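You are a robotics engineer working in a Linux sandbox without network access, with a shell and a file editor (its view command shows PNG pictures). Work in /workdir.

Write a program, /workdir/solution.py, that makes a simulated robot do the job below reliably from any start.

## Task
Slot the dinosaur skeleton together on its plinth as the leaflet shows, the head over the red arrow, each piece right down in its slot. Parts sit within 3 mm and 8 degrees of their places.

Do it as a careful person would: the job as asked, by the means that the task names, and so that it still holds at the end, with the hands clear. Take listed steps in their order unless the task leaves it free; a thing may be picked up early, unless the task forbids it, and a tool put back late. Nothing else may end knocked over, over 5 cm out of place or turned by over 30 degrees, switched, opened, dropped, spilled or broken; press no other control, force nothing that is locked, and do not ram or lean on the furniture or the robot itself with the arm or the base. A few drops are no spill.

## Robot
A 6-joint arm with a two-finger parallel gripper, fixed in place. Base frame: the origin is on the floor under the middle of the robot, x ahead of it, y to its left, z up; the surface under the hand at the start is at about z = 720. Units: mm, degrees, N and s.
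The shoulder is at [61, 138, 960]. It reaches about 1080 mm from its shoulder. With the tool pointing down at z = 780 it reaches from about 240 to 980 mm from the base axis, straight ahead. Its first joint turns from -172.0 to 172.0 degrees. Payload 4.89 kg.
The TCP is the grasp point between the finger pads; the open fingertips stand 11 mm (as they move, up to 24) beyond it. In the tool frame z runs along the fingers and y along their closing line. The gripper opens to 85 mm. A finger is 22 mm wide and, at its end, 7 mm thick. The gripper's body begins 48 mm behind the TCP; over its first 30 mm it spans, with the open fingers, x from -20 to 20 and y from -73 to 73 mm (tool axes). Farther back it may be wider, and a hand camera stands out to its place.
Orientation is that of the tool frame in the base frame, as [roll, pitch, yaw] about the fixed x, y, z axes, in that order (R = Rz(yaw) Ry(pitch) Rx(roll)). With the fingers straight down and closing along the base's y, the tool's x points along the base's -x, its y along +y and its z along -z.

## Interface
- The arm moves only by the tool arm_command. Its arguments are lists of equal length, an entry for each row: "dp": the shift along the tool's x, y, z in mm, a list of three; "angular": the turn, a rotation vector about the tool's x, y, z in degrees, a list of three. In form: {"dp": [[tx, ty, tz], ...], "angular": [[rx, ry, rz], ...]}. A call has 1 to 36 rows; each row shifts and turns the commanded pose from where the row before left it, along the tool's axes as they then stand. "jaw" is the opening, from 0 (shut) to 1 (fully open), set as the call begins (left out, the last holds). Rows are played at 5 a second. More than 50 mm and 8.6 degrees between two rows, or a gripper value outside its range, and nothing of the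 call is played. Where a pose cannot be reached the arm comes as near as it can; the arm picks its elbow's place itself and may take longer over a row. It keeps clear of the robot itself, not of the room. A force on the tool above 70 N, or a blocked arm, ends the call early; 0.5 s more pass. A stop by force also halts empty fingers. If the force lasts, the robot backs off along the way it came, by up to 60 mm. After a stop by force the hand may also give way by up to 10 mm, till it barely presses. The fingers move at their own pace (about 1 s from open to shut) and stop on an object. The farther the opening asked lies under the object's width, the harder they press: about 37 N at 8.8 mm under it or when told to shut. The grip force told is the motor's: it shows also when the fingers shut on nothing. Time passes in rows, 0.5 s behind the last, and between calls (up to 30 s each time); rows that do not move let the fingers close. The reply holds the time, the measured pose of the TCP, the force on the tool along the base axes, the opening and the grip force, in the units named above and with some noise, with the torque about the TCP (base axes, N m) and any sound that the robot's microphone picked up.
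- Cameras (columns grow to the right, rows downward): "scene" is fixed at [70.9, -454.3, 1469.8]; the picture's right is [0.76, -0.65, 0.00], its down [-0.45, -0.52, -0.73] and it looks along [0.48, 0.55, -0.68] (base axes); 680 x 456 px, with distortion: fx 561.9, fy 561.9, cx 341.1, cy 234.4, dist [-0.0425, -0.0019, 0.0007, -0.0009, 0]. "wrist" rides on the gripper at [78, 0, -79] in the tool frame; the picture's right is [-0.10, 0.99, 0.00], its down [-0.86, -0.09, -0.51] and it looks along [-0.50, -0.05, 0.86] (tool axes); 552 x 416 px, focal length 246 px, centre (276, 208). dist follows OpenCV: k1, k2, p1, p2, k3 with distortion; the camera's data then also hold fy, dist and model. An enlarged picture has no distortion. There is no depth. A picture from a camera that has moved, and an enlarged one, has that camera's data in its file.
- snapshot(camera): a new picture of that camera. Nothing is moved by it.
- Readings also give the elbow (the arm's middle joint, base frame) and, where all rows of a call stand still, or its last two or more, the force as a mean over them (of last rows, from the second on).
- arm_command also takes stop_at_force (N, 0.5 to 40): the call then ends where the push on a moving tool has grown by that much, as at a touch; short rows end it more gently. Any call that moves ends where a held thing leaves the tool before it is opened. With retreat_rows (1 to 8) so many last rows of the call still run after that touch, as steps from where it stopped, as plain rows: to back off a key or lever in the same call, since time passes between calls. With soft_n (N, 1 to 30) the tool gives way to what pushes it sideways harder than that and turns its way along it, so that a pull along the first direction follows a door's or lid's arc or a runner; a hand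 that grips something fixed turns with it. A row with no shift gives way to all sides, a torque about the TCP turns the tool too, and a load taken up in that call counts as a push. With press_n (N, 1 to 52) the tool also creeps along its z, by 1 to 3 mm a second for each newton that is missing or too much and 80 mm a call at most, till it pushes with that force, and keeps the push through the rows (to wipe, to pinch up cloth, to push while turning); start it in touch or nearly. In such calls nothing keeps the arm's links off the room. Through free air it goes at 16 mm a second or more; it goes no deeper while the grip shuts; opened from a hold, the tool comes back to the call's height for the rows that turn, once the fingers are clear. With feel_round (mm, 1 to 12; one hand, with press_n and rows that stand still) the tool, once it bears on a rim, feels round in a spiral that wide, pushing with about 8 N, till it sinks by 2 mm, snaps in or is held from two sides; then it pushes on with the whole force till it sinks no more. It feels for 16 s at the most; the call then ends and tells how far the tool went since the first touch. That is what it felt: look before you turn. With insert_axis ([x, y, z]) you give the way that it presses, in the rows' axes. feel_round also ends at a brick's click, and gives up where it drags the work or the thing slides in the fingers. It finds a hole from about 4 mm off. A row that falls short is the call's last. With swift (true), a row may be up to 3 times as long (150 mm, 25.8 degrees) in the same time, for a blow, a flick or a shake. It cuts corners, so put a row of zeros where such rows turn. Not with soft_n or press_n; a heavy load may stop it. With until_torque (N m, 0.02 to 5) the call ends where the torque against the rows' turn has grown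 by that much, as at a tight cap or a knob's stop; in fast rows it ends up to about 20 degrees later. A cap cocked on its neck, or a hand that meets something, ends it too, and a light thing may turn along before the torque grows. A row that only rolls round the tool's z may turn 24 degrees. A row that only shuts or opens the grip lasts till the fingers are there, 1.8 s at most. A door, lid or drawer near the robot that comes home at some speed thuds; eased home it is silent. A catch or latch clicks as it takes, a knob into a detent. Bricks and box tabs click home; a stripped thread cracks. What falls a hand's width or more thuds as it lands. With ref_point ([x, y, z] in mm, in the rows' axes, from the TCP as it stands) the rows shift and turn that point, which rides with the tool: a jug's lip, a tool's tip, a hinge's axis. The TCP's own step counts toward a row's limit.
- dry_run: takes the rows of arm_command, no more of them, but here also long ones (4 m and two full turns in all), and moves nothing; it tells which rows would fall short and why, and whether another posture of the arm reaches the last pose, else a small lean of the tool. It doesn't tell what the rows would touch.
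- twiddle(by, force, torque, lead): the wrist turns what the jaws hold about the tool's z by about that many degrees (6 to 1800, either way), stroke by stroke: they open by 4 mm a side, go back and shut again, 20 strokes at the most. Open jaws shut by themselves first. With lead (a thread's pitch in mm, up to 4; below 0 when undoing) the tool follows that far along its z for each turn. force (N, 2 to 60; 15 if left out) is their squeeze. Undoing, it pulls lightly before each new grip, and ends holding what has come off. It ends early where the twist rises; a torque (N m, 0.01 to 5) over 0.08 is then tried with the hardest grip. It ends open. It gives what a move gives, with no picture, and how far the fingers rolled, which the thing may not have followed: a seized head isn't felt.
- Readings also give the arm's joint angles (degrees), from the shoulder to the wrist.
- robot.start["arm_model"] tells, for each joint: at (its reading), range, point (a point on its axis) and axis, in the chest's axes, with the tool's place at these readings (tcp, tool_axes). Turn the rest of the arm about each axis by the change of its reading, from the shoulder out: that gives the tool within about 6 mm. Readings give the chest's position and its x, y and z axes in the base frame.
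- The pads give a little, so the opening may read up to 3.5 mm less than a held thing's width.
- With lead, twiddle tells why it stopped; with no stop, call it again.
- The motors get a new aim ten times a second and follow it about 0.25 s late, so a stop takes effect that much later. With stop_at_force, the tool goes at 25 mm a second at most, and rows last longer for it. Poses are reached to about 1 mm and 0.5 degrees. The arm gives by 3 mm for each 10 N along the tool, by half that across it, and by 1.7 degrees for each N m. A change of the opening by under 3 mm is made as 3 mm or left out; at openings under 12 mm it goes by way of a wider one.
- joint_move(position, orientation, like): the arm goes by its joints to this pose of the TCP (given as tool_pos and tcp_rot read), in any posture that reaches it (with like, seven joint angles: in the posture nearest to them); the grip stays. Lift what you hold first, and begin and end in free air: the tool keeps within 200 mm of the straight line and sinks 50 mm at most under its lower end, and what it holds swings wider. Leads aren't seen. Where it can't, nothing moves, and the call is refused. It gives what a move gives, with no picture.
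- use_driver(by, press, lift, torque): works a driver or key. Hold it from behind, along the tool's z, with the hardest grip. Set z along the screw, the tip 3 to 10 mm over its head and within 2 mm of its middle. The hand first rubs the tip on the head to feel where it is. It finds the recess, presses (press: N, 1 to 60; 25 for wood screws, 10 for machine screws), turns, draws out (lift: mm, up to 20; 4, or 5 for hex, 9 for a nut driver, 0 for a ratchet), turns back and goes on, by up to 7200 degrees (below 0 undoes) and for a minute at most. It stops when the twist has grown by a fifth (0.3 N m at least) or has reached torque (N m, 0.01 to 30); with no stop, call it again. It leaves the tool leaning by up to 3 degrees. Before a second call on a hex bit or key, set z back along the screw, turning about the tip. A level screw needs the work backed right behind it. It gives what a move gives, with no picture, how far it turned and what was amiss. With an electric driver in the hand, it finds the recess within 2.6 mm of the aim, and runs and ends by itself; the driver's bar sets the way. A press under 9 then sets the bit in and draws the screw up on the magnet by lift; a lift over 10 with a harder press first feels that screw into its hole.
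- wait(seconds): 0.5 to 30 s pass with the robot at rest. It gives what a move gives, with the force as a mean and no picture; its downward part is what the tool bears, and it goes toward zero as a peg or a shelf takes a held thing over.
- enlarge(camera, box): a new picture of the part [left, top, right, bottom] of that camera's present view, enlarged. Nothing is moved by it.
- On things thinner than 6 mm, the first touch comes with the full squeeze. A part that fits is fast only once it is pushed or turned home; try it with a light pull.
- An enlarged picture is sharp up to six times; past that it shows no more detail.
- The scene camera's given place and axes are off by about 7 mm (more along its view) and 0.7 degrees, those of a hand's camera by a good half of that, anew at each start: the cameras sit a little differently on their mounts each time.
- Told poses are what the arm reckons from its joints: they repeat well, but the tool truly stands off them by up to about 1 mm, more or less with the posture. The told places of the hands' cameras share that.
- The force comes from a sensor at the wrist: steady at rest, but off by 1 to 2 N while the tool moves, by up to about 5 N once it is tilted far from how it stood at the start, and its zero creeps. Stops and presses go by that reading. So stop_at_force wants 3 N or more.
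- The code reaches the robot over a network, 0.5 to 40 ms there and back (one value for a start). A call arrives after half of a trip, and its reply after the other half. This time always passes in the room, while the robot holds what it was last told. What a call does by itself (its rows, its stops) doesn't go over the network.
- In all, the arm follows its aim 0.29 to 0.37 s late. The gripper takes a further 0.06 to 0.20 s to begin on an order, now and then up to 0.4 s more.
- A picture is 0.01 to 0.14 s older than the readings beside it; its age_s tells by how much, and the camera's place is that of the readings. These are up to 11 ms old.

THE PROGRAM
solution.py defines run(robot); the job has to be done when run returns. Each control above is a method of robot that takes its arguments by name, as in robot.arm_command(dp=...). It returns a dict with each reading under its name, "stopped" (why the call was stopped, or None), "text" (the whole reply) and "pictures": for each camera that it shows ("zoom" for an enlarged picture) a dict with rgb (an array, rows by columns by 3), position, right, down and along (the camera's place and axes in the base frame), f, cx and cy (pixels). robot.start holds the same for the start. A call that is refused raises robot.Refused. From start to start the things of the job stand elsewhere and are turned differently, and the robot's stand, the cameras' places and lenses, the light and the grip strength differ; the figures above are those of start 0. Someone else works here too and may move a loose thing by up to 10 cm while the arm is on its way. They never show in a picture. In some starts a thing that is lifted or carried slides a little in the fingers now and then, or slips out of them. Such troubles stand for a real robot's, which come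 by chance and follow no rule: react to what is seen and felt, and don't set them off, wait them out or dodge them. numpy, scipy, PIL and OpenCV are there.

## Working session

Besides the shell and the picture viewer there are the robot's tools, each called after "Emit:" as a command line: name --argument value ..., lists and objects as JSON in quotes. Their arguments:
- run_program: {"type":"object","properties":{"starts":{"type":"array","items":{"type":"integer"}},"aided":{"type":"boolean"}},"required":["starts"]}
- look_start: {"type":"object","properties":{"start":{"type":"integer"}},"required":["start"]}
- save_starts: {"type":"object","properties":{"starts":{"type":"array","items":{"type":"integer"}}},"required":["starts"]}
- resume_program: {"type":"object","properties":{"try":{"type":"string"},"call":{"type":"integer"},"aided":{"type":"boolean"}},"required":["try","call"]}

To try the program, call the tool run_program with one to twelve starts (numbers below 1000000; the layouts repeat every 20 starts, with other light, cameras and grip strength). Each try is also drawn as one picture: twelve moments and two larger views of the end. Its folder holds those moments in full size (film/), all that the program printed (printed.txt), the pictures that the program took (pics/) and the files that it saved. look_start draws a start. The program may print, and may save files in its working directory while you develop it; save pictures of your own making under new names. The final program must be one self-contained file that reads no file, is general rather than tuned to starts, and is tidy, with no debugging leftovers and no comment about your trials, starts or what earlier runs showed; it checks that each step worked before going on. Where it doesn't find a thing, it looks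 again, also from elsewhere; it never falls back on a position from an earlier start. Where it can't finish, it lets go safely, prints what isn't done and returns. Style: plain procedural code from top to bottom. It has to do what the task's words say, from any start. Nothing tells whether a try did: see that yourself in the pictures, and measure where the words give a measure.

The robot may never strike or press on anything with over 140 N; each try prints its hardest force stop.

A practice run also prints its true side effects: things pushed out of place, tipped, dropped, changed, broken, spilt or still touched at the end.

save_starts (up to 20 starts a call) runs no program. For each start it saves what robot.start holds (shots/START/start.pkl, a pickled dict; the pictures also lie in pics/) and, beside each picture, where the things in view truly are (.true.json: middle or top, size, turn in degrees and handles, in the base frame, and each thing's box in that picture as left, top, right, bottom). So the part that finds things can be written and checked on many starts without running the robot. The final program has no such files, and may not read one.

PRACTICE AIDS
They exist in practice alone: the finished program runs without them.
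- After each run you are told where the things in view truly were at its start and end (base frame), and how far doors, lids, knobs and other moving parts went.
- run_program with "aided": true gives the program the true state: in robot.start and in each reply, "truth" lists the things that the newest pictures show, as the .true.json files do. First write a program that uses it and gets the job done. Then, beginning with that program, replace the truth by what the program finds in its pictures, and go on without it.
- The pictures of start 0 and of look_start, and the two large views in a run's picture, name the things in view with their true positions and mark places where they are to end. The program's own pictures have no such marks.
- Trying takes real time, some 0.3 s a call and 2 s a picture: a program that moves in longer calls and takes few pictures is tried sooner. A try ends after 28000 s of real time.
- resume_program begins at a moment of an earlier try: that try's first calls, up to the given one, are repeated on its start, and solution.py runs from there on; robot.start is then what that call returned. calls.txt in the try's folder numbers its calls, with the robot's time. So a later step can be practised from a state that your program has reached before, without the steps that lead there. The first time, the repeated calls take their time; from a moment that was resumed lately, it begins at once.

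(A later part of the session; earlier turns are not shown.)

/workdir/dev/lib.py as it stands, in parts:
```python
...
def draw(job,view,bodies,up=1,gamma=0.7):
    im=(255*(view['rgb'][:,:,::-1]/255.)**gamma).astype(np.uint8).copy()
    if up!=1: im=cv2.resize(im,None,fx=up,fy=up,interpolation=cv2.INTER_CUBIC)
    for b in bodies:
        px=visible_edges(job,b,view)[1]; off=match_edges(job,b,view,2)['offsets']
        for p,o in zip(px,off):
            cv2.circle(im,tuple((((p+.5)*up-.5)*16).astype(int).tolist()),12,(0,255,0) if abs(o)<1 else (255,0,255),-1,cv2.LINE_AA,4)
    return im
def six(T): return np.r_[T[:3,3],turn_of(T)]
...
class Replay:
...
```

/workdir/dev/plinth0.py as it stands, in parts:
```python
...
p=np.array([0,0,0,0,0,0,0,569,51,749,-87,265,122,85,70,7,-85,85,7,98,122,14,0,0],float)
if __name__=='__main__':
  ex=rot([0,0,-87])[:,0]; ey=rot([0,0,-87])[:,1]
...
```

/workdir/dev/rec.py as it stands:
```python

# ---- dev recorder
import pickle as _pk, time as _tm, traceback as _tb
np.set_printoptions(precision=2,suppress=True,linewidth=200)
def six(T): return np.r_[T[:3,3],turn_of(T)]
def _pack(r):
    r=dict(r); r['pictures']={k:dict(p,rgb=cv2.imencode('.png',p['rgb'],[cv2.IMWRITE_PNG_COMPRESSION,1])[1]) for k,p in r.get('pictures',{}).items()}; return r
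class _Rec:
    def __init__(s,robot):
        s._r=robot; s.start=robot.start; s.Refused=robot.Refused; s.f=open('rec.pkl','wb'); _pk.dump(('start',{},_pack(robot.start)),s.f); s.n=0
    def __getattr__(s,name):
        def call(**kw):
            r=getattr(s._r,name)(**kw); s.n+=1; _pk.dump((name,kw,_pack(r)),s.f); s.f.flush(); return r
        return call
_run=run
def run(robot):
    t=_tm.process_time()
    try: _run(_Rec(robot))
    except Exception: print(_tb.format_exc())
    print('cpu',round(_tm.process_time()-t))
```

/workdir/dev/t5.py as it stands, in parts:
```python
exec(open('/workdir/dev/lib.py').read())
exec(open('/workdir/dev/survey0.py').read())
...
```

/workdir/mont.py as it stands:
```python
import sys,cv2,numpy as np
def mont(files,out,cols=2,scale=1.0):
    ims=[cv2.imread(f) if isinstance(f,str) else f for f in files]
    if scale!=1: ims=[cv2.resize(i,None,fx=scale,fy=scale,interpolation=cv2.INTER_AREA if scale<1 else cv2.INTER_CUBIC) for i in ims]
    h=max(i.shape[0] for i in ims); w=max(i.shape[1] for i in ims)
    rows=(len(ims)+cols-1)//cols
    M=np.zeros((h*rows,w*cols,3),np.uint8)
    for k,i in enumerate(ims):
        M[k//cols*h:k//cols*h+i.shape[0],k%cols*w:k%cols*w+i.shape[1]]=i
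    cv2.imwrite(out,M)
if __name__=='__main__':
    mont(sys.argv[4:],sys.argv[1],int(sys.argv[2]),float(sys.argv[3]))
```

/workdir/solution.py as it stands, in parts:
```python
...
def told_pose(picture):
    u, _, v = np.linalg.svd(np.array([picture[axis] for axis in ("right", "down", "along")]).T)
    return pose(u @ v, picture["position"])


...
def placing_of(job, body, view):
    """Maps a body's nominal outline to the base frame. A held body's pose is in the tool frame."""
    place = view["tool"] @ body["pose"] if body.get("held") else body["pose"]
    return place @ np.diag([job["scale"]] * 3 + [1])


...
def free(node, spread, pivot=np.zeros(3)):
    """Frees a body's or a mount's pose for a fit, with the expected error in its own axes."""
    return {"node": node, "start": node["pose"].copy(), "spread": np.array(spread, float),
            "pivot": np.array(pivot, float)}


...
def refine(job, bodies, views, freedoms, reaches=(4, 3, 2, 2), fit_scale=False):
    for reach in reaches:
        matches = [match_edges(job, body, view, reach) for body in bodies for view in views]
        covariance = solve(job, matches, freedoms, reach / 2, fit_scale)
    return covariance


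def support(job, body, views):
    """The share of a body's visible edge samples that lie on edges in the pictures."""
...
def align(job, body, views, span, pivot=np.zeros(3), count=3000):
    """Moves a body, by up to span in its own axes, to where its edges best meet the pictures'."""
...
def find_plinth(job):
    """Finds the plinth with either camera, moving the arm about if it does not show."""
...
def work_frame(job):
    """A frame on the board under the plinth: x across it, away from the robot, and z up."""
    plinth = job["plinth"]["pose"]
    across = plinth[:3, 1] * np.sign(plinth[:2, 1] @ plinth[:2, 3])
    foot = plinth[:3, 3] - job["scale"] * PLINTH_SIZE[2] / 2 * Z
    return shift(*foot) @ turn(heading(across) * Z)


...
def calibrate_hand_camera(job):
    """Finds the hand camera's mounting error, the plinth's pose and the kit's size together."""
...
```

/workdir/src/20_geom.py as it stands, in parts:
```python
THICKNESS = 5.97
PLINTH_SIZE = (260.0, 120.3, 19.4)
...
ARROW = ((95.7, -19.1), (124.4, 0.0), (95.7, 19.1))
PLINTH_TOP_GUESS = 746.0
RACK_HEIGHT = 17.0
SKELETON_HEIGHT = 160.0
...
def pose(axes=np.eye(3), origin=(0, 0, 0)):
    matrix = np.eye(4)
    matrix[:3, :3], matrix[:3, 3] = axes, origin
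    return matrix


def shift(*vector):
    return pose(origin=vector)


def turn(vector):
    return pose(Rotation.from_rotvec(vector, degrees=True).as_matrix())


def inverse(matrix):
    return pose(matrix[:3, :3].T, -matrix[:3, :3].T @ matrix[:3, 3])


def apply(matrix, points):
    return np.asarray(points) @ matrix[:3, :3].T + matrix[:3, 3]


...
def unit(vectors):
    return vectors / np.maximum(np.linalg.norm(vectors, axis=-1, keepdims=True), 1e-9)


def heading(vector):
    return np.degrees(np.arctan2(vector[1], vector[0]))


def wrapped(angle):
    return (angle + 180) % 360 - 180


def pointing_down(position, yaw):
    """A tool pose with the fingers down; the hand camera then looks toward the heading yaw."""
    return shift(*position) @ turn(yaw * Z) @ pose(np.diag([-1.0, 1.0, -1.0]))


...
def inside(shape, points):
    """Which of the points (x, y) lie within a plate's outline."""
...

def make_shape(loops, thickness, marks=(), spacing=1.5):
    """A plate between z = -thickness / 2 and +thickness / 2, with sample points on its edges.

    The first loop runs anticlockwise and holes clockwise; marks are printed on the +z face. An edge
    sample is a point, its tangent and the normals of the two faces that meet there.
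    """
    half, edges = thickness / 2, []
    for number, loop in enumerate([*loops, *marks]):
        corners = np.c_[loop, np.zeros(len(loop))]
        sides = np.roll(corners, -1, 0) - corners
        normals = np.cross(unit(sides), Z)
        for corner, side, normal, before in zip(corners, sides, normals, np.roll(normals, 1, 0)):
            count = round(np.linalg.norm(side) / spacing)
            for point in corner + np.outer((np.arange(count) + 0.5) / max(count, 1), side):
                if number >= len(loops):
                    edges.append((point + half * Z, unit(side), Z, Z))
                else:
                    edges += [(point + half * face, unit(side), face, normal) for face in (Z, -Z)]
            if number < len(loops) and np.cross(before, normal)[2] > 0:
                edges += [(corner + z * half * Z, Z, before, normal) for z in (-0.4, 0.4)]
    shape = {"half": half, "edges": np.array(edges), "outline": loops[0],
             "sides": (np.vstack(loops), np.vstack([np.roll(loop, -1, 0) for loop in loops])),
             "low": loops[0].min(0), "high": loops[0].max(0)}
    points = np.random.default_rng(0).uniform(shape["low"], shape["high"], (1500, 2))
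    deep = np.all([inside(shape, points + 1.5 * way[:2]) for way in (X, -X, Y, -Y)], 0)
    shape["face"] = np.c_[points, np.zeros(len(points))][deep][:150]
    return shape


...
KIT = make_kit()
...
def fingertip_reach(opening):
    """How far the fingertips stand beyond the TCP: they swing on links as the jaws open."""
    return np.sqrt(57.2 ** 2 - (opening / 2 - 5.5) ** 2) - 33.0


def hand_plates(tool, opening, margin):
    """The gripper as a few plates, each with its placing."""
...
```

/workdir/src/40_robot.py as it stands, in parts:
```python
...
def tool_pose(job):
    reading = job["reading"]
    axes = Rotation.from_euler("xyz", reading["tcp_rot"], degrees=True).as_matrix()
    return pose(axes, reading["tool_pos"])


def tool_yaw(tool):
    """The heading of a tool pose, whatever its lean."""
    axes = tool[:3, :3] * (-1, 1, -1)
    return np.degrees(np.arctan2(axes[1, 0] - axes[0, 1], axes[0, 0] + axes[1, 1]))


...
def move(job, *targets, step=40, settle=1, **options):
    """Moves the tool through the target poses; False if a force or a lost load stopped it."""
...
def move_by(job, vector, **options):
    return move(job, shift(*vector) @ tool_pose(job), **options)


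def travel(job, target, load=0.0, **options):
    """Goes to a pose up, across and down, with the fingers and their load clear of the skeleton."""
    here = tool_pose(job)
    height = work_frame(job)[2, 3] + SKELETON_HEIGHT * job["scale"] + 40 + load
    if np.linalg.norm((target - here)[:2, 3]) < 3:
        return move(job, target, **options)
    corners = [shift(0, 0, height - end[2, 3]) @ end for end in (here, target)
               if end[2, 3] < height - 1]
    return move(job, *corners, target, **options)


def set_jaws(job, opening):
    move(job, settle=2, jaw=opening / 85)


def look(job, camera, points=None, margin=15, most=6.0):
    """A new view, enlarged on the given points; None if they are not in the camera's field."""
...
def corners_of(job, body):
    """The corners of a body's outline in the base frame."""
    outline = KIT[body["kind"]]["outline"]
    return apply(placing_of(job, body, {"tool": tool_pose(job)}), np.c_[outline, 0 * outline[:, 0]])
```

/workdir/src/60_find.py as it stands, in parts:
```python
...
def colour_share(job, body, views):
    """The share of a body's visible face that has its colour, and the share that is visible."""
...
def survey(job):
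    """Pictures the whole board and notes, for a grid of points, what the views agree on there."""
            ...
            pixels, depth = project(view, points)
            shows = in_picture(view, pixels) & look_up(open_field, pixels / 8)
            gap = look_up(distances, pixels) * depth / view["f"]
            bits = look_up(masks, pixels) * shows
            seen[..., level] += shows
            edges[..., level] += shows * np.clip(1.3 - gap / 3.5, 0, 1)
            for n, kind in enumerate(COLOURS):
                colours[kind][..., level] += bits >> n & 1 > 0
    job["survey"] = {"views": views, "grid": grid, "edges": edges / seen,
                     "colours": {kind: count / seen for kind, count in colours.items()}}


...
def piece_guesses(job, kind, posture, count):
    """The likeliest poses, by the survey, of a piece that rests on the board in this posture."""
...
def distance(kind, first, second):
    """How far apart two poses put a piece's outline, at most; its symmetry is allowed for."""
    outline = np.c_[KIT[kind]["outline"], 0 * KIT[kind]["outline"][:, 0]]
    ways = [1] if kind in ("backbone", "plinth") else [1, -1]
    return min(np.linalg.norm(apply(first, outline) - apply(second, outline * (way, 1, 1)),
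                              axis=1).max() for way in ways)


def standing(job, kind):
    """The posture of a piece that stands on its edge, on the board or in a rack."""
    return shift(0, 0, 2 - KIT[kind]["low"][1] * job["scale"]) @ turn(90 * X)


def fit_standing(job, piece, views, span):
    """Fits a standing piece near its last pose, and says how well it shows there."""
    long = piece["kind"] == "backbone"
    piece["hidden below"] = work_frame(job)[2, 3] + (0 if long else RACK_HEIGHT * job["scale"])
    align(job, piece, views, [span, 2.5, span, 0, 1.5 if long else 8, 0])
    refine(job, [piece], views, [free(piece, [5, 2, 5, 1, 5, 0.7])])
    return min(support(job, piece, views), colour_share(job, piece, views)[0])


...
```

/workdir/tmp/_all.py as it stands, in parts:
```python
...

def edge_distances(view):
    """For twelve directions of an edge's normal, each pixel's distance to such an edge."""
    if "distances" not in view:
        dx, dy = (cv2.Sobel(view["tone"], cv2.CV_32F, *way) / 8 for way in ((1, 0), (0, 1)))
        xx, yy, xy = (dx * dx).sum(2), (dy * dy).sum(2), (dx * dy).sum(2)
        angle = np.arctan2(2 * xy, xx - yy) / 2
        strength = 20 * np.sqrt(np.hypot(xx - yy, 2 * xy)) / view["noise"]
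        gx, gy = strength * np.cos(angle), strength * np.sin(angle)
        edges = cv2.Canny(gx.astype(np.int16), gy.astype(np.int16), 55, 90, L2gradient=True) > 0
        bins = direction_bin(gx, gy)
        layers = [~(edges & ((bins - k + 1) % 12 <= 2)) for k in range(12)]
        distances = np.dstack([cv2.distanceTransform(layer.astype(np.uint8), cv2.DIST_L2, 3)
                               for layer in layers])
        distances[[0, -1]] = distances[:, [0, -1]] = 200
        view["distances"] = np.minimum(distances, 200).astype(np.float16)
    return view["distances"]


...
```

View /workdir/tmp/leaf.png

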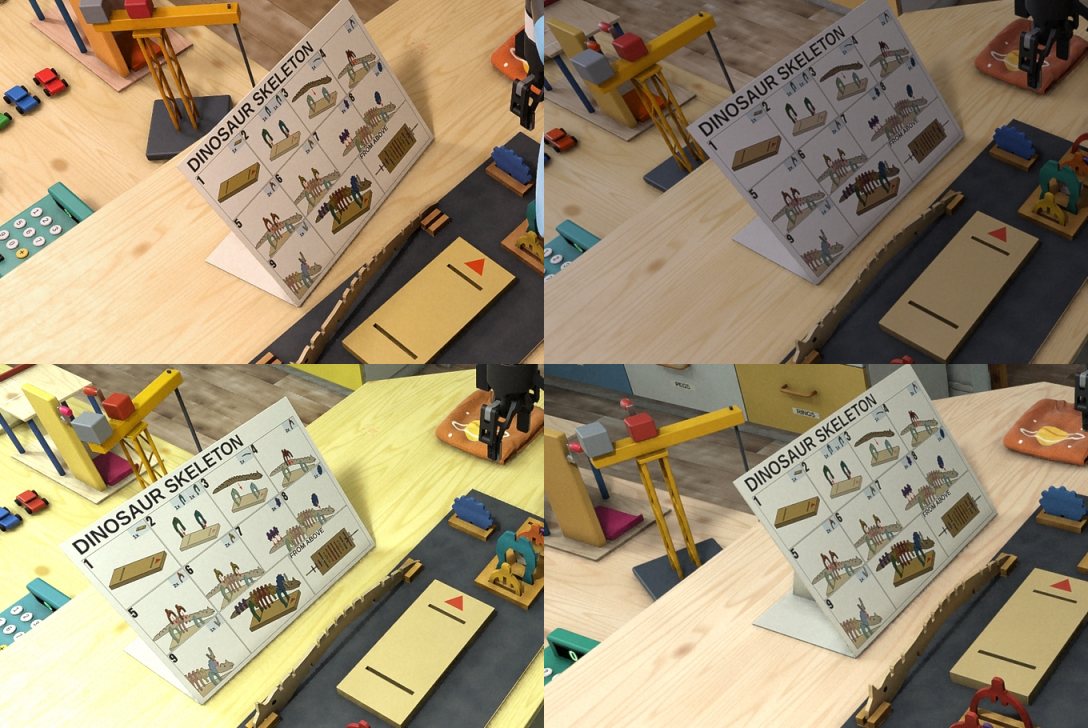

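```bash
cd /workdir && python3 - <<'EOF'
import re
s=open('src/60_find.py').read()
i=s.index('def fit_standing')
s=s[:i]+'''def fit_loose(job, piece, views, span):
    """Fits a piece on the board near its last pose, and says how well it shows there (0 to 1)."""
    long = piece["kind"] == "backbone"
    piece["hidden below"] = work_frame(job)[2, 3] + (0 if long else RACK_HEIGHT * job["scale"])
    align(job, piece, views, [span, 2.5, span, 0, 1.5 if long else 8, 0])
    refine(job, [piece], views, [free(piece, [5, 2, 5, 1, 5, 0.7])])
    return support(job, piece, views) * min(0.5 + colour_share(job, piece, views)[0], 1)


def loose_pieces(job, kind):
    """What the survey shows that may be a loose piece of this kind, the clearest first."""
    found = [{"kind": kind, "pose": guess}
             for guess in piece_guesses(job, kind, standing(job, kind), 6)]
    for piece in found:
        piece["merit"] = fit_loose(job, piece, job["survey"]["views"], 7)
    distinct = []
    for piece in sorted(found, key=lambda piece: -piece["merit"]):
        if all(distance(kind, piece["pose"], other["pose"]) > 20 for other in distinct):
            distinct.append(piece)
    return distinct


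def grip_yaw(job, place):
    """The tool's heading that closes the jaws on the faces of an upright plate."""
    ahead = heading(work_frame(job)[:3, 0])
    return ahead + wrapped(2 * (heading(place[:3, 2]) + 90 - ahead)) / 2


def inspect(job, piece):
    """Measures a loose piece from both sides; False if it is not there."""
    middle, normal = corners_of(job, piece).mean(0), piece["pose"][:3, 2] * (1, 1, 0)
    middle[2] = clear_height(job)
    if normal @ (tool_pose(job)[:3, 3] - middle) < 0:
        normal = -normal
    yaw = heading(work_frame(job)[:3, 0])
    piece["views"] = []
    for way in (1, -1):
        travel(job, pointing_down(middle + 65 * way * normal, yaw) @ shift(30, 0, 0), settle=2,
               jaw=1)
        piece["views"].append(look(job, "wrist", corners_of(job, piece), margin=20))
    merit = fit_loose(job, piece, piece["views"], 8)
    note("inspect", piece["kind"], piece["merit"], merit, six(piece["pose"]), bodies=[piece], views=piece["views"], job=job)  #D
    return merit > 0.62


def find_piece(job, kind):
    """A loose piece of this kind, measured from close by; the board is surveyed anew if need be."""
    for least in (0.62, 0.45):
        candidates = job["survey"]["pieces"]
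        if kind not in candidates:
            candidates[kind] = loose_pieces(job, kind)
        while candidates[kind] and candidates[kind][0]["merit"] > least:
            piece = candidates[kind].pop(0)
            if inspect(job, piece):
                return piece
        survey(job)
    return None
'''
s=s.replace('''job["survey"] = {"views": views, "grid": grid, "edges": edges / seen,''','''job["survey"] = {"views": views, "grid": grid, "edges": edges / seen, "pieces": {},''')
open('src/60_find.py','w').write(s)

s=open('src/40_robot.py').read()
s=s.replace('''def travel(job, target, load=0.0, **options):''','''def clear_height(job):
    """The height of the TCP at which the fingers pass over the finished skeleton."""
    return work_frame(job)[2, 3] + SKELETON_HEIGHT * job["scale"] + 40


def travel(job, target, load=0.0, **options):''')
s=s.replace('''    height = work_frame(job)[2, 3] + SKELETON_HEIGHT * job["scale"] + 40 + load
''','''    height = clear_height(job) + load
''')
open('src/40_robot.py','w').write(s)

s=open('src/20_geom.py').read()
s=s.replace('''PLINTH_TOP_GUESS''','''PLINTH_SLOT_DEPTH = 16.5
JOINT_DEPTH = 27.0  # how far two slotted plates slide into one another, at most
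# The leaflet's order, with each piece's place along the skeleton.
STEPS = (("foreleg", 77.0), ("hind leg", -77.0), ("backbone", 0.0), ("large rib", -10.3),
         ("large rib", 10.7), ("medium rib", -31.8), ("medium rib", 31.8), ("small rib", -52.9),
         ("small rib", 53.0), ("tail bone", -104.0), ("tail bone", -129.2), ("tail bone", -154.2),
         ("frill", 109.8), ("horns", 136.7))
# Where the fingertips may take each kind of piece, in its outline's axes.
GRIPS = {"foreleg": [(0, 80)], "hind leg": [(0, 80)], "backbone": [(15, 7)],
         "large rib": [(0, 76.5)], "medium rib": [(0, 66)], "small rib": [(0, 55)],
         "tail bone": [(0, 28.5)], "frill": [(0, 44)], "horns": [(17, 32), (-17, 32)]}
PLINTH_TOP_GUESS''',1)
s=s.replace('''def make_shape(''','''def crossings(kind, x):
    """The heights at which a piece's outline crosses the vertical at x."""
    a, b = KIT[kind]["sides"]
    spans = (a[:, 0] > x) != (b[:, 0] > x)
    a, b = a[spans], b[spans]
    return a[:, 1] + (x - a[:, 0]) * (b[:, 1] - a[:, 1]) / (b[:, 0] - a[:, 0])


def make_shape(''',1)
open('src/20_geom.py','w').write(s)
EOF
cat > src/70_pick.py <<'EOF'


# ---------------------------------------------------------------- taking a piece

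def holding(job):
    return 2 < job["reading"]["opening"] < 9


def seat_of(job, kind, along):
    """Where a piece is to end, given where the parts beneath it now stand."""
    scale, built = job["scale"], {body["kind"]: body["pose"] for body in job["skeleton"]}
    if kind.endswith("leg"):
        floor = PLINTH_SIZE[2] / 2 - PLINTH_SLOT_DEPTH
        return built["plinth"] @ shift(along * scale, 0, floor * scale) @ pose(np.c_[Y, Z, X])
    if kind == "backbone":
        fore, hind = (apply(built[leg], scale * crossings(leg, 0).max() * Y)
                      for leg in ("foreleg", "hind leg"))
        return shift(*(fore + hind) / 2) @ turn(heading(fore - hind) * Z) @ turn(90 * X)
    foot = crossings("backbone", along).max() - crossings(kind, 0).min()
    return built["backbone"] @ shift(along * scale, foot * scale, 0) @ turn(90 * Y)


def clashes(job, tool, opening):
    """How many edge samples of the skeleton lie in, or very near, the hand at this pose."""
    points = np.vstack([apply(placing_of(job, body, None), KIT[body["kind"]]["edges"][:, 0])
                        for body in job["skeleton"]])
    count = 0
    for shape, placing in hand_plates(tool, opening, 2.0):
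        local = apply(inverse(placing), points)
        count += inside(shape, local[abs(local[:, 2]) < shape["half"]]).sum()
    return count


def plan_grip(job, piece, seat):
    """The tool pose for taking a standing piece by its faces, clear of the skeleton."""
    yaw = grip_yaw(job, piece["pose"])
    if piece["kind"] == "backbone":
        swing = heading(seat[:3, 0]) - heading(piece["pose"][:3, 0])
        yaw = min(yaw, wrapped(yaw + 180), key=lambda a: max(abs(a), abs(wrapped(a + swing))))
    grips = [pointing_down(apply(piece["pose"], job["scale"] * np.array([x, y, 0])), yaw)
             @ turn(lean * Y) @ shift(0, 0, -fingertip_reach(THICKNESS))
             for lean in (0, -15, 15, -30, 30) for x, y in GRIPS[piece["kind"]]]
    return min(grips, key=lambda tool: clashes(job, tool, 22))


def between_pads(tool, place):
    """A piece's pose in the tool frame once the pads have squared and centred it."""
    held = inverse(tool) @ place
    normal, up = Y * np.sign(held[1, 2]), unit(held[:3, 1] * (1, 0, 1))
    return pose(np.c_[np.cross(up, normal), up, normal], held[:3, 3] * (1, 0, 1))


def take(job, piece, seat):
    """Grips a standing piece and lifts it out of its rack; False if it is not in the hand then."""
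    above = shift(0, 0, corners_of(job, piece)[:, 2].max() - plan_grip(job, piece, seat)[2, 3] + 34)
    travel(job, above @ plan_grip(job, piece, seat), settle=2, jaw=22 / 85)
    view = look(job, "wrist", corners_of(job, piece))
    refine(job, [piece], piece["views"] + [view], [free(piece, [2, 1, 2, 1, 2, 0.7])], (6, 4, 2))
    note("pregrasp", support(job, piece, [view]), six(piece["pose"]), bodies=[piece], views=[view], job=job)  #D
    if support(job, piece, [view]) < 0.3:
        return False
    grip = plan_grip(job, piece, seat)
    if move(job, above @ grip, grip, step=5, stop_at_force=6):
        set_jaws(job, 0)
    note("grip", job["reading"]["opening"], job["reading"]["gripper_force"], job["reading"]["force"], six(inverse(grip) @ tool_pose(job)))  #D
    if not holding(job):
        set_jaws(job, 22)
        move(job, above @ grip)
        return False
    piece.update(pose=between_pads(tool_pose(job), piece["pose"]), held=True)
    across = job["plinth"]["pose"][:3, 1]
    away = across * np.sign(across @ (grip - job["plinth"]["pose"])[:3, 3])
    move(job, shift(0, 0, 24) @ grip, shift(*(30 * Z + 12 * away)) @ grip, step=8, settle=0)
    return holding(job)
EOF
cat > src/80_place.py <<'EOF'


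# ---------------------------------------------------------------- slotting a piece in

def both_views(job, points, margin):
    cameras = ["wrist", "scene"] if job["scene usable"] else ["wrist"]
    return [view for view in (look(job, camera, points, margin) for camera in cameras) if view]


def carry_along(job, before):
    """Moves what stands on the plinth as the plinth has moved from the pose before."""
    for body in job["skeleton"][1:]:
        body["pose"] = job["plinth"]["pose"] @ inverse(before) @ body["pose"]


def locate_plinth(job):
    """Measures the plinth anew, since it stands loose; False if it does not show near its place."""
    plinth, before = job["plinth"], job["plinth"]["pose"]
    views = both_views(job, corners_of(job, plinth), 20)
    align(job, plinth, views, [8, 8, 0, 0, 0, 3], count=1500)
    refine(job, [plinth], views, [free(plinth, [3, 3, 0.3, 0.01, 0.01, 2]),
                                  free(job["mounts"]["scene"], [0.4, 0.4, 0.4, 1e-3, 1e-3, 1e-3])])
    carry_along(job, before)
    note("plinth", [support(job, plinth, [v]) for v in views], six(inverse(before) @ plinth["pose"]), bodies=[plinth], views=views, job=job)  #D
    return support(job, plinth, views) > 0.5


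def tool_for(job, piece, place):
    """The tool pose that puts the held piece at a place; a symmetric one may face either way."""
    turns = (0,) if piece["kind"] == "backbone" else (0, 180)
    ahead = heading(work_frame(job)[:3, 0])
    return min((place @ turn(angle * Y) @ inverse(piece["pose"]) for angle in turns),
               key=lambda tool: abs(wrapped(tool_yaw(tool) - ahead)))


def measure_joint(job, piece):
    """Measures how the piece sits in the fingers, and the parts beneath that it slots into."""
    kinds = {"foreleg": (), "hind leg": (), "backbone": ("foreleg", "hind leg")}
    bearers = [body for body in job["skeleton"]
               if body["kind"] in kinds.get(piece["kind"], ("backbone",))]
    corners = corners_of(job, piece)
    views = both_views(job, np.vstack([corners, corners - 35 * Z]), 20)
    pads = apply(inverse(piece["pose"]), 15 * Z)
    _b = [b["pose"] for b in [piece] + bearers]  #D
    align(job, piece, views, [5, 5, 0, 0, 0, 8], pads)
    freedoms = [free(piece, [3, 3, 0.3, 0.3, 0.15, 3], pads)]
    freedoms += [free(body, [0.5, 0.2, 0.3, 0.8, 0.15, 0.15]) for body in bearers]
    refine(job, [piece] + bearers, views, freedoms, (6, 4, 3, 2, 2))
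    for b, b0 in zip([piece] + bearers, _b): note("joint", b["kind"], [support(job, b, [v]) for v in views], six(inverse(b0) @ b["pose"]))  #D
    note(None, bodies=[piece] + bearers, views=views, job=job)  #D


def gap_to_seat(job, piece, seat):
    """How far the held piece still stands above its seat."""
    return (tool_pose(job) @ piece["pose"] - seat)[2, 3]


def enter_plinth(job, piece, seat):
    """Gets a leg's feet into their slot, which has no lead-in.

    The leg leans, so that the low edge of its feet dips into the slot. Under a light push it slides
    up to the slot's wall and is then righted.
    """
    mouth = tool_for(job, piece, shift(0, 0, PLINTH_SLOT_DEPTH * job["scale"]) @ seat) @ piece["pose"]

    def tool_at(height, offset, lean):
        return mouth @ shift(0, height, offset) @ turn(lean * X) @ inverse(piece["pose"])

    move(job, tool_at(4, -1.8, 10), step=5)
    _t = lambda: note("  ", six(inverse(mouth) @ tool_pose(job) @ piece["pose"]), np.array(job["reading"]["force"]) @ mouth[:3, :3], job["reading"]["stopped"])  #D
    _t()  #D
    for height, offset, lean in ((-1.5, -1.8, 10), (-2.2, 0.9, 10), (-3.5, 0.4, 4), (-5, 0, 0)):
        move(job, tool_at(height, offset, lean), step=0.7, settle=2, stop_at_force=14)
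        _t()  #D
    return gap_to_seat(job, piece, mouth) < -3


def lower_home(job, piece, seat):
    """Lowers the held piece to its seat; False if it stops short."""
    if piece["kind"].endswith("leg"):
        if not enter_plinth(job, piece, seat):
            return False
    else:
        move(job, tool_for(job, piece, seat @ shift(0, JOINT_DEPTH + 3, 0)), step=5)
    _f = np.array(job["reading"]["force"])  #D
    move(job, tool_for(job, piece, seat @ shift(0, -1, 0)), step=3, settle=2, stop_at_force=8)
    note("lower", six(inverse(seat) @ tool_pose(job) @ piece["pose"])[:3], (job["reading"]["force"] - _f) @ seat[:3, :3], job["reading"]["stopped"])  #D
    return gap_to_seat(job, piece, seat) < 2


def slot_in(job, piece, along):
    """Carries the held piece to its slot, lowers it home and lets go; False if it is not in."""
    kind, hover = piece["kind"], shift(0, 0, JOINT_DEPTH + 14)
    load = tool_pose(job)[2, 3] - corners_of(job, piece)[:, 2].min() - 20
    job["bodies"] = job["skeleton"] + [piece]
    travel(job, tool_for(job, piece, hover @ seat_of(job, kind, along)), load, settle=2)
    for _ in range(3):
        if not holding(job):
            break
        locate_plinth(job)
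        measure_joint(job, piece)
        seat = seat_of(job, kind, along)
        if lower_home(job, piece, seat):
            set_jaws(job, 10 if kind.endswith("rib") else 14)
            note("open", job["reading"]["opening"], np.array(job["reading"]["force"]) @ seat[:3, :3])  #D
            move_by(job, 40 * Z, step=8)
            piece.update(pose=seat, held=False)
            job["skeleton"].append(piece)
            note("PLACED", kind, truth=piece, job=job)  #D
            break
        move(job, tool_for(job, piece, hover @ seat), step=5, settle=2)
    job["bodies"] = job["skeleton"]
    return not piece["held"]
EOF
cat > src/90_run.py <<'EOF'


# ---------------------------------------------------------------- the job

def run(robot):
    job = {"robot": robot, "reading": robot.start, "scale": 1.0, "bodies": [],
           "mounts": {"wrist": {"pose": pose()}, "scene": {"pose": pose()}}}
    globals()["JOB"] = job  #D
    job["hand camera"] = inverse(tool_pose(job)) @ told_pose(robot.start["pictures"]["wrist"])
    job["plinth"] = find_plinth(job)
    calibrate_hand_camera(job)
    job["bodies"] = job["skeleton"] = [job["plinth"]]
    survey(job)
    note("scale", job["scale"], job["scene usable"], six(job["plinth"]["pose"]))  #D
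    for kind, along in STEPS:
        piece = find_piece(job, kind)
        if not (piece and take(job, piece, seat_of(job, kind, along))
                and slot_in(job, piece, along)):
            print("Not done:", kind)
            return
EOF
cat > dev/note.py <<'EOF'

# ---- dev notes
import os as _os
_NOTE={'n':0,'dir':None,'quiet':False}
def _fmt(v):
    if isinstance(v,(float,np.floating)): return f'{v:.2f}'
    if isinstance(v,(list,tuple,np.ndarray)): return '['+' '.join(_fmt(x) for x in v)+']'
    return str(v)
def note(*a,bodies=None,views=None,job=None,truth=None):
    n=getattr(globals().get('JOB',{}).get('robot'),'n',0)
    if a[0] is not None:
        line=f'{n} '+' '.join(_fmt(v) for v in a)
        if _NOTE['dir']:
            if not _NOTE['quiet']: print(line)
        else: open('notes.txt','a').write(line+'\n')
    if views and _NOTE['dir']:
        for k,v in enumerate(views): cv2.imwrite(f"{_NOTE['dir']}/{n:03d}_{a[0] or 'joint'}_{k}.png",draw(job,v,bodies))
EOF
cat > dev/build.sh <<'EOF'
#!/bin/bash
cd /workdir
if [ "$1" = final ]; then cat src/*.py | grep -v '#D$' > solution.py
else cat src/*.py dev/note.py "$@" dev/rec.py > solution.py; fi
python3 -m py_compile solution.py
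EOF
cat > dev/replay.py <<'EOF'
exec(open('/workdir/dev/lib.py').read())
exec(open('/workdir/dev/note.py').read())
import os,shutil
def replay(d,upto=None,quiet=False):
    shutil.rmtree('/workdir/tmp/ov',ignore_errors=True); os.makedirs('/workdir/tmp/ov'); _NOTE.update(dir='/workdir/tmp/ov',quiet=quiet)
    try: run(Replay(d,upto))
    except EndOfRec: pass
    return JOB
if __name__=='__main__' and len(sys.argv)>1 and sys.argv[0].endswith('replay.py'):
    replay(sys.argv[1],int(sys.argv[2]) if len(sys.argv)>2 else None,len(sys.argv)>3)
EOF
chmod +x dev/build.sh && dev/build.sh
```

```text
(no output)
```

Emit:
run_program --starts '[5]' --aided true

```text
start 5: the program ran to its end; ended at 145 s after 90 calls; force stops 0; side effects: dino fore is still touched; picture: runs/010_start5/film.png
truly, at the start (base frame, mm): hind leg piece middle [564.0, 99.0, 782.0], turned 87.0 degrees; foreleg piece middle [541.0, -311.0, 782.0], turned 87.0 degrees; backbone middle [713.0, -65.0, 758.0], turned 98.0 degrees; small rib middle [570.0, 200.0, 762.0], turned 87.0 degrees; medium rib middle [538.0, -379.0, 768.0], turned 87.0 degrees; large rib middle [568.0, 166.0, 773.0], turned 87.0 degrees; large rib middle [511.0, -450.0, 772.0], turned 93.0 degrees; medium rib middle [574.0, 267.0, 768.0], turned 87.0 degrees; small rib middle [543.0, -278.0, 762.0], turned 87.0 degrees; tail bone middle [566.0, 133.0, 748.0], turned 87.0 degrees; tail bone middle [572.0, 234.0, 748.0], turned 87.0 degrees; tail bone middle [536.0, -413.0, 748.0], turned 87.0 degrees; neck frill middle [676.0, -394.0, 763.0], turned 87.0 degrees; horn piece middle [538.0, -345.0, 755.0], turned 87.0 degrees; dinosaur plinth middle [603.0, -92.0, 734.0], turned -93.0 degrees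; black work board middle [598.0, -92.0, 728.0], turned -93.0 degrees
truly, at the end (base frame, mm): hind leg piece middle [564.0, 99.0, 782.0], turned 87.0 degrees; foreleg piece middle [597.0, -172.0, 809.0], turned 87.0 degrees; backbone middle [713.0, -65.0, 758.0], turned 98.0 degrees; small rib middle [570.0, 200.0, 762.0], turned 87.0 degrees; medium rib middle [538.0, -379.0, 768.0], turned 87.0 degrees; large rib middle [568.0, 166.0, 773.0], turned 87.0 degrees; medium rib middle [574.0, 267.0, 768.0], turned 87.0 degrees; small rib middle [543.0, -278.0, 762.0], turned 87.0 degrees; tail bone middle [566.0, 133.0, 748.0], turned 87.0 degrees; tail bone middle [572.0, 234.0, 748.0], turned 87.0 degrees; tail bone middle [536.0, -413.0, 748.0], turned 87.0 degrees; neck frill middle [676.0, -394.0, 763.0], turned 87.0 degrees; horn piece middle [538.0, -345.0, 755.0], turned 87.0 degrees; dinosaur plinth middle [604.0, -93.0, 734.0], turned -93.0 degrees; black work board middle [598.0, -92.0, 728.0], turned -93.0 degrees; leaflet middle [912.0, -165.0, 848.0], turned -81.0 degrees
Not done: foreleg
cpu 19
```

```bash
cd /workdir && cat runs/010_start5/notes.txt
```

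```text
32 scale 1.03 True [603.65 -92.43 735.03 0.02 -0.13 -93.14]
36 inspect foreleg 0.68 0.59 [541.18 -311.85 728.83 89.89 -2.42 -2.55]
54 inspect foreleg 0.70 0.63 [541.50 -311.78 728.40 89.87 -2.39 -2.54]
56 pregrasp 0.82 [541.52 -311.81 728.35 89.88 -2.40 -2.57]
58 grip 6.10 42.40 [0.10 -0.30 0.50] [0.50 0.15 0.07 -0.10 0.20 -0.27]
62 plinth [0.98 0.94] [0.15 -0.14 -0.33 0.00 -0.00 -0.01]
64 joint foreleg [0.85 0.80] [-0.33 0.03 0.22 -0.15 -0.10 0.03]
65    [-0.30 4.13 -1.90 10.02 -0.06 0.11] [0.13 1.10 0.50] None
66    [0.64 0.50 -2.04 10.21 -0.08 -0.09] [0.24 6.20 0.50] None
67    [0.77 0.43 -0.72 10.32 0.33 -0.03] [0.55 10.80 -1.22] None
68    [0.56 0.40 0.59 4.22 0.04 0.01] [2.44 18.90 -1.81] None
69    [1.88 0.33 1.12 0.62 0.15 0.42] [-0.09 0.10 0.21] stopped in row 15: the force on the tool changed by as much as was asked; the commanded pose now lies on the row's line, as far along as the tool got
72 plinth [0.98 0.94] [0.46 -0.07 -0.03 0.00 -0.00 -0.01]
74 joint foreleg [0.77 0.72] [-0.93 -0.06 -0.12 0.09 0.03 -0.66]
75    [0.08 4.02 -1.04 9.81 -0.12 -0.02] [-0.19 0.70 0.21] None
76    [-0.32 0.05 -1.32 9.91 -0.13 -0.12] [0.14 3.50 0.60] None
77    [-0.11 0.01 -0.54 10.41 0.38 -0.07] [-1.36 10.60 0.39] None
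78    [0.38 0.12 -0.01 3.91 0.03 0.06] [-1.77 17.30 0.12] None
79    [0.93 0.19 0.53 0.31 0.09 0.17] [-4.05 28.51 -1.64] None
82 plinth [0.98 0.93] [-0.02 0.46 0.08 0.00 -0.00 0.04]
84 joint foreleg [0.93 0.71] [-0.36 0.38 -0.20 0.11 -0.04 -0.39]
85    [0.65 3.69 -1.51 9.72 -0.12 0.18] [0.02 -0.00 0.30] None
86    [-0.16 0.41 -1.74 10.12 -0.15 -0.22] [-0.74 3.90 0.95] None
87    [0.17 -0.03 -0.66 10.62 0.06 -0.14] [-1.12 10.50 -0.63] None
88    [1.05 0.26 0.52 4.22 0.18 0.16] [-3.78 19.71 -1.97] None
89    [1.90 0.49 0.44 -0.08 0.00 0.47] [-0.36 30.30 -2.04] None
```

```bash
cd /workdir && python3 dev/replay.py 010_start5 74 q && ls tmp/ov && python3 mont.py tmp/m.png 3 0.8 tmp/ov/054_inspect_0.png tmp/ov/054_inspect_1.png tmp/ov/056*.png tmp/ov/062_plinth_0.png tmp/ov/064_joint_0.png tmp/ov/064_joint_1.png
```

```text
036_inspect_0.png
036_inspect_1.png
054_inspect_0.png
054_inspect_1.png
056_pregrasp_0.png
062_plinth_0.png
062_plinth_1.png
064_joint_0.png
064_joint_1.png
072_plinth_0.png
072_plinth_1.png
074_joint_0.png
074_joint_1.png
```

View /workdir/tmp/m.png

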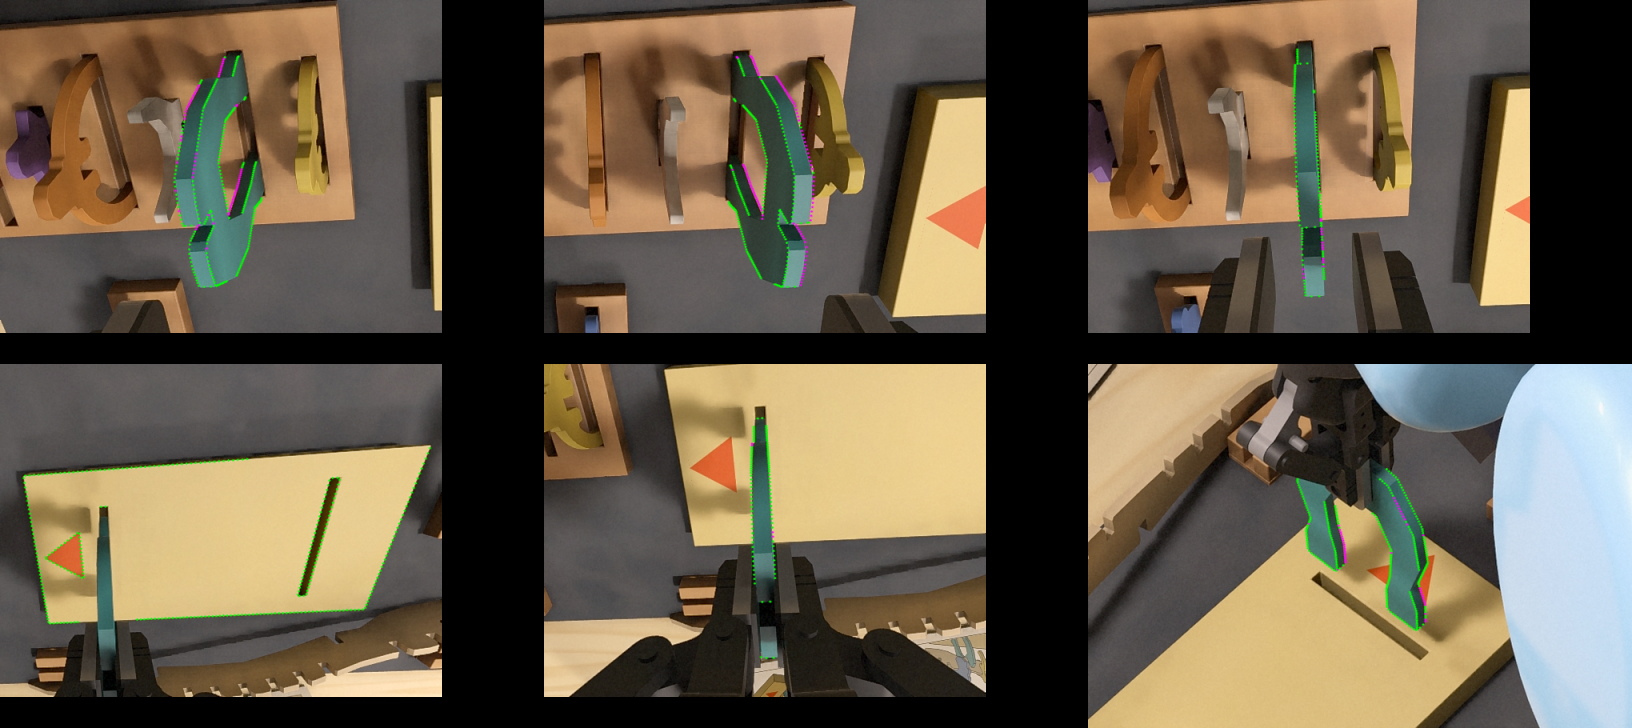

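```bash
cd /workdir && cat > dev/t6.py <<'EOF'
exec(open('/workdir/dev/replay.py').read())
_mj=measure_joint
def measure_joint(job,piece):
    _mj(job,piece)
    st={k:job[k] for k in ('scale','mounts','hand camera','plinth','skeleton','bodies','scene usable')}
    st['piece']=piece; st['start']=job['robot'].start
    piece['views']=[{k:v for k,v in w.items() if k!='distances'} for w in piece['views']]
    pickle.dump(st,open('/workdir/tmp/state.pkl','wb')); raise EndOfRec
job=replay('010_start5')
EOF
python3 dev/t6.py | tail -1
cat > dev/x1.py <<'EOF'
def run(robot):
    import pickle
    job=pickle.load(open('/workdir/tmp/state.pkl','rb')); job['reading']=robot.start; robot.start=job['start']; job['robot']=robot; globals()['JOB']=job
    piece=job['piece']; seat=seat_of(job,'foreleg',77)
    mouth = tool_for(job, piece, shift(0, 0, PLINTH_SLOT_DEPTH * job["scale"]) @ seat) @ piece["pose"]
    def tool_at(height, offset, lean): return mouth @ shift(0, height, offset) @ turn(lean * X) @ inverse(piece["pose"])
    def t(pic=False):
        note("  ", six(inverse(mouth) @ tool_pose(job) @ piece["pose"]), np.array(job["reading"]["force"]) @ mouth[:3, :3], np.array(job["reading"]["wrist_torque"]) @ mouth[:3, :3],job["reading"]["stopped"])
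        if pic:
            pts=apply(mouth,[[-36,0,0],[36,10,0]]); look(job,'scene',pts,5); look(job,'wrist',pts,5)
    move(job,tool_at(4,-1.8,10),step=5); t(True)
    move(job,tool_at(-1,-1.8,10),step=1); t(True)
    for o in (0,1.5,3,4.5,6):
        move(job,tool_at(-1.5,o,10),step=1); t(o in(3,6))
EOF
dev/build.sh dev/x1.py
```

```text
64 joint foreleg [0.85 0.80] [-0.33 0.03 0.22 -0.15 -0.10 0.03]
```

Emit:
resume_program --try "010_start5" --call 64 --aided true

```text
start 5: the program ran to its end; ended at 104 s after 15 calls; force stops 0; side effects: dino fore is still touched; picture: runs/011_start5/film.png
truly, at the start (base frame, mm): hind leg piece middle [564.0, 99.0, 782.0], turned 87.0 degrees; foreleg piece middle [541.0, -311.0, 782.0], turned 87.0 degrees; backbone middle [713.0, -65.0, 758.0], turned 98.0 degrees; small rib middle [570.0, 200.0, 762.0], turned 87.0 degrees; medium rib middle [538.0, -379.0, 768.0], turned 87.0 degrees; large rib middle [568.0, 166.0, 773.0], turned 87.0 degrees; large rib middle [511.0, -450.0, 772.0], turned 93.0 degrees; medium rib middle [574.0, 267.0, 768.0], turned 87.0 degrees; small rib middle [543.0, -278.0, 762.0], turned 87.0 degrees; tail bone middle [566.0, 133.0, 748.0], turned 87.0 degrees; tail bone middle [572.0, 234.0, 748.0], turned 87.0 degrees; tail bone middle [536.0, -413.0, 748.0], turned 87.0 degrees; neck frill middle [676.0, -394.0, 763.0], turned 87.0 degrees; horn piece middle [538.0, -345.0, 755.0], turned 87.0 degrees; dinosaur plinth middle [603.0, -92.0, 734.0], turned -93.0 degrees; black work board middle [598.0, -92.0, 728.0], turned -93.0 degrees
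truly, at the end (base frame, mm): hind leg piece middle [564.0, 99.0, 782.0], turned 87.0 degrees; foreleg piece middle [598.0, -185.0, 795.0], turned 87.0 degrees; backbone middle [713.0, -65.0, 758.0], turned 98.0 degrees; small rib middle [570.0, 200.0, 762.0], turned 87.0 degrees; medium rib middle [538.0, -379.0, 768.0], turned 87.0 degrees; large rib middle [568.0, 166.0, 773.0], turned 87.0 degrees; medium rib middle [574.0, 267.0, 768.0], turned 87.0 degrees; small rib middle [543.0, -278.0, 762.0], turned 87.0 degrees; tail bone middle [566.0, 133.0, 748.0], turned 87.0 degrees; tail bone middle [572.0, 234.0, 748.0], turned 87.0 degrees; neck frill middle [676.0, -394.0, 763.0], turned 87.0 degrees; horn piece middle [538.0, -345.0, 755.0], turned 87.0 degrees; dinosaur plinth middle [603.0, -94.0, 734.0], turned -93.0 degrees; black work board middle [598.0, -92.0, 728.0], turned -93.0 degrees; leaflet middle [912.0, -165.0, 848.0], turned -81.0 degrees; grey work board middle [598.0, -92.0, 536.0], turned -93.0 degrees
cpu 0
```

```bash
cd /workdir && d=$(ls -d runs/* | tail -1); cat $d/notes.txt; python3 mont.py tmp/m.png 4 0.7 $d/pics/*zoom.png
```

```text
1    [-0.92 4.03 -1.29 10.01 -0.09 -0.19] [-0.18 0.70 0.41] [0.04 -0.00 0.02] None
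4    [0.05 0.56 -1.93 10.11 -0.09 -0.19] [0.02 3.90 0.20] [0.07 0.05 -0.07] None
7    [0.39 0.46 -0.87 10.42 0.24 0.08] [1.17 8.80 -0.85] [0.37 -0.04 -0.16] None
8    [0.27 -0.07 0.41 10.32 -0.07 0.01] [-0.93 13.30 -2.84] [0.59 0.05 -0.27] None
9    [0.54 -0.17 0.87 10.61 -0.16 0.12] [0.46 15.80 -3.01] [0.73 -0.06 -0.28] None
12    [0.29 -2.70 3.22 10.22 0.16 0.29] [-1.15 11.41 -6.73] [0.86 -0.15 -0.10] None
13    [0.04 -2.77 5.18 10.02 0.04 0.10] [-0.72 8.51 -7.96] [0.99 -0.05 0.15] None
```

View /workdir/tmp/m.png

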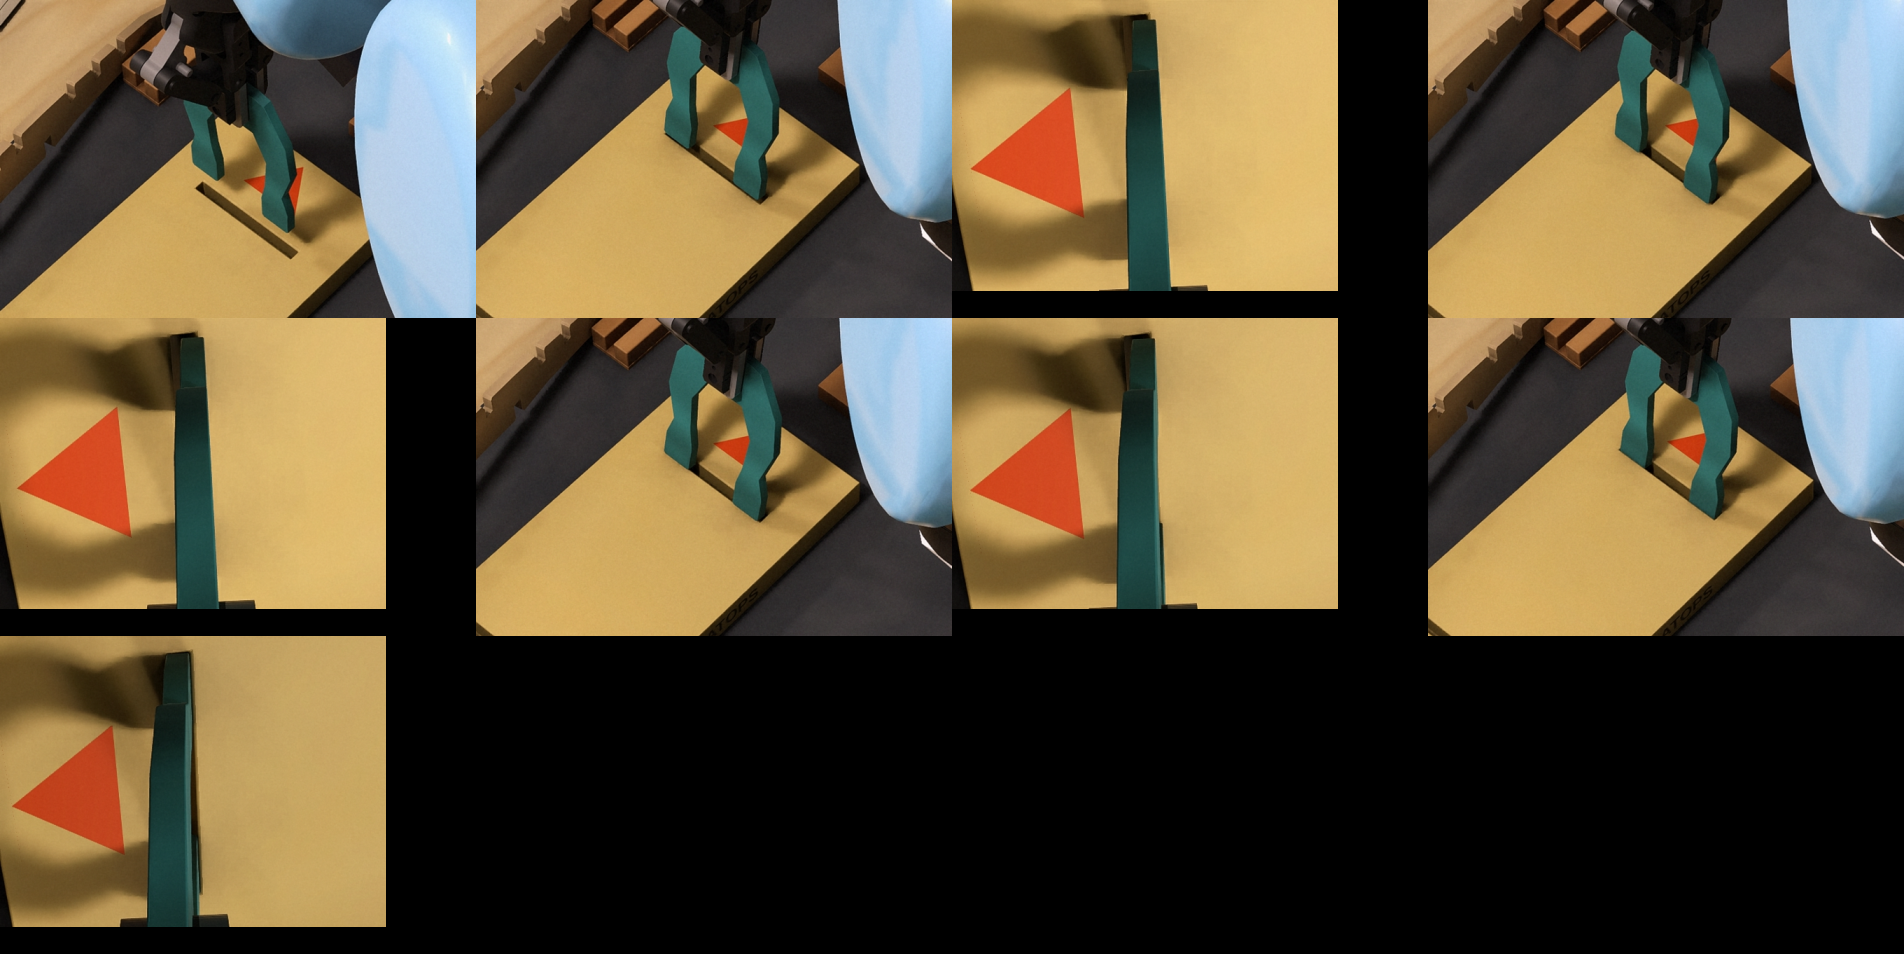

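```bash
cd /workdir && cat > dev/x0.py <<'EOF'
def _load(robot):
    import pickle
    job=pickle.load(open('/workdir/tmp/state.pkl','rb')); job['reading']=robot.start; robot.start=job['start']; job['robot']=robot; globals()['JOB']=job
    return job
EOF
cat > dev/x1.py <<'EOF'
def run(robot):
    job=_load(robot)
    piece=job['piece']
    for method in ('feel','lean','leanfeel'):
      for ex,ez,ey in ((0,0,0),(0.8,0.8,0.5),(-0.8,-0.8,-0.5),(0,0.8,-0.8)):
        seat=seat_of(job,'foreleg',77)
        mouth = tool_for(job, piece, shift(0, 0, PLINTH_SLOT_DEPTH * job["scale"]) @ seat) @ piece["pose"]
        def tool_at(height, offset, lean): return mouth @ shift(ex, height, offset+ez) @ turn(ey*Y) @ turn(lean * X) @ inverse(piece["pose"])
        def t():
            note("  ", six(inverse(mouth) @ tool_pose(job) @ piece["pose"]), np.array(job["reading"]["force"]) @ mouth[:3, :3], job['reading']['time_s'],job["reading"]["stopped"])
        note(method,ex,ez,ey)
        if method=='feel':
            move(job,tool_at(1.5,0,0),step=5); t()
            move(job,settle=10,press_n=8,feel_round=3); t()
        elif method=='lean':
            move(job,tool_at(1.5,-1.8,10),step=5); t()
            move(job,tool_at(1.5,-1.7,10),tool_at(1.5,-1.6,10),tool_at(1.5,-1.5,10),tool_at(1.5,3,10),tool_at(1.5,0,0),step=0.6,press_n=5,settle=3); t()
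        else:
            move(job,tool_at(1.5,-1,4),step=5); t()
            move(job,settle=10,press_n=6,feel_round=4); t()
        move(job,shift(0,0,25-gap_to_seat(job,piece,mouth))@tool_pose(job),step=4)
        move(job,tool_for(job,piece,shift(0,0,41)@seat),settle=2)
        locate_plinth(job); measure_joint(job,piece)
EOF
dev/build.sh dev/x0.py dev/x1.py
```

```text
(no output)
```

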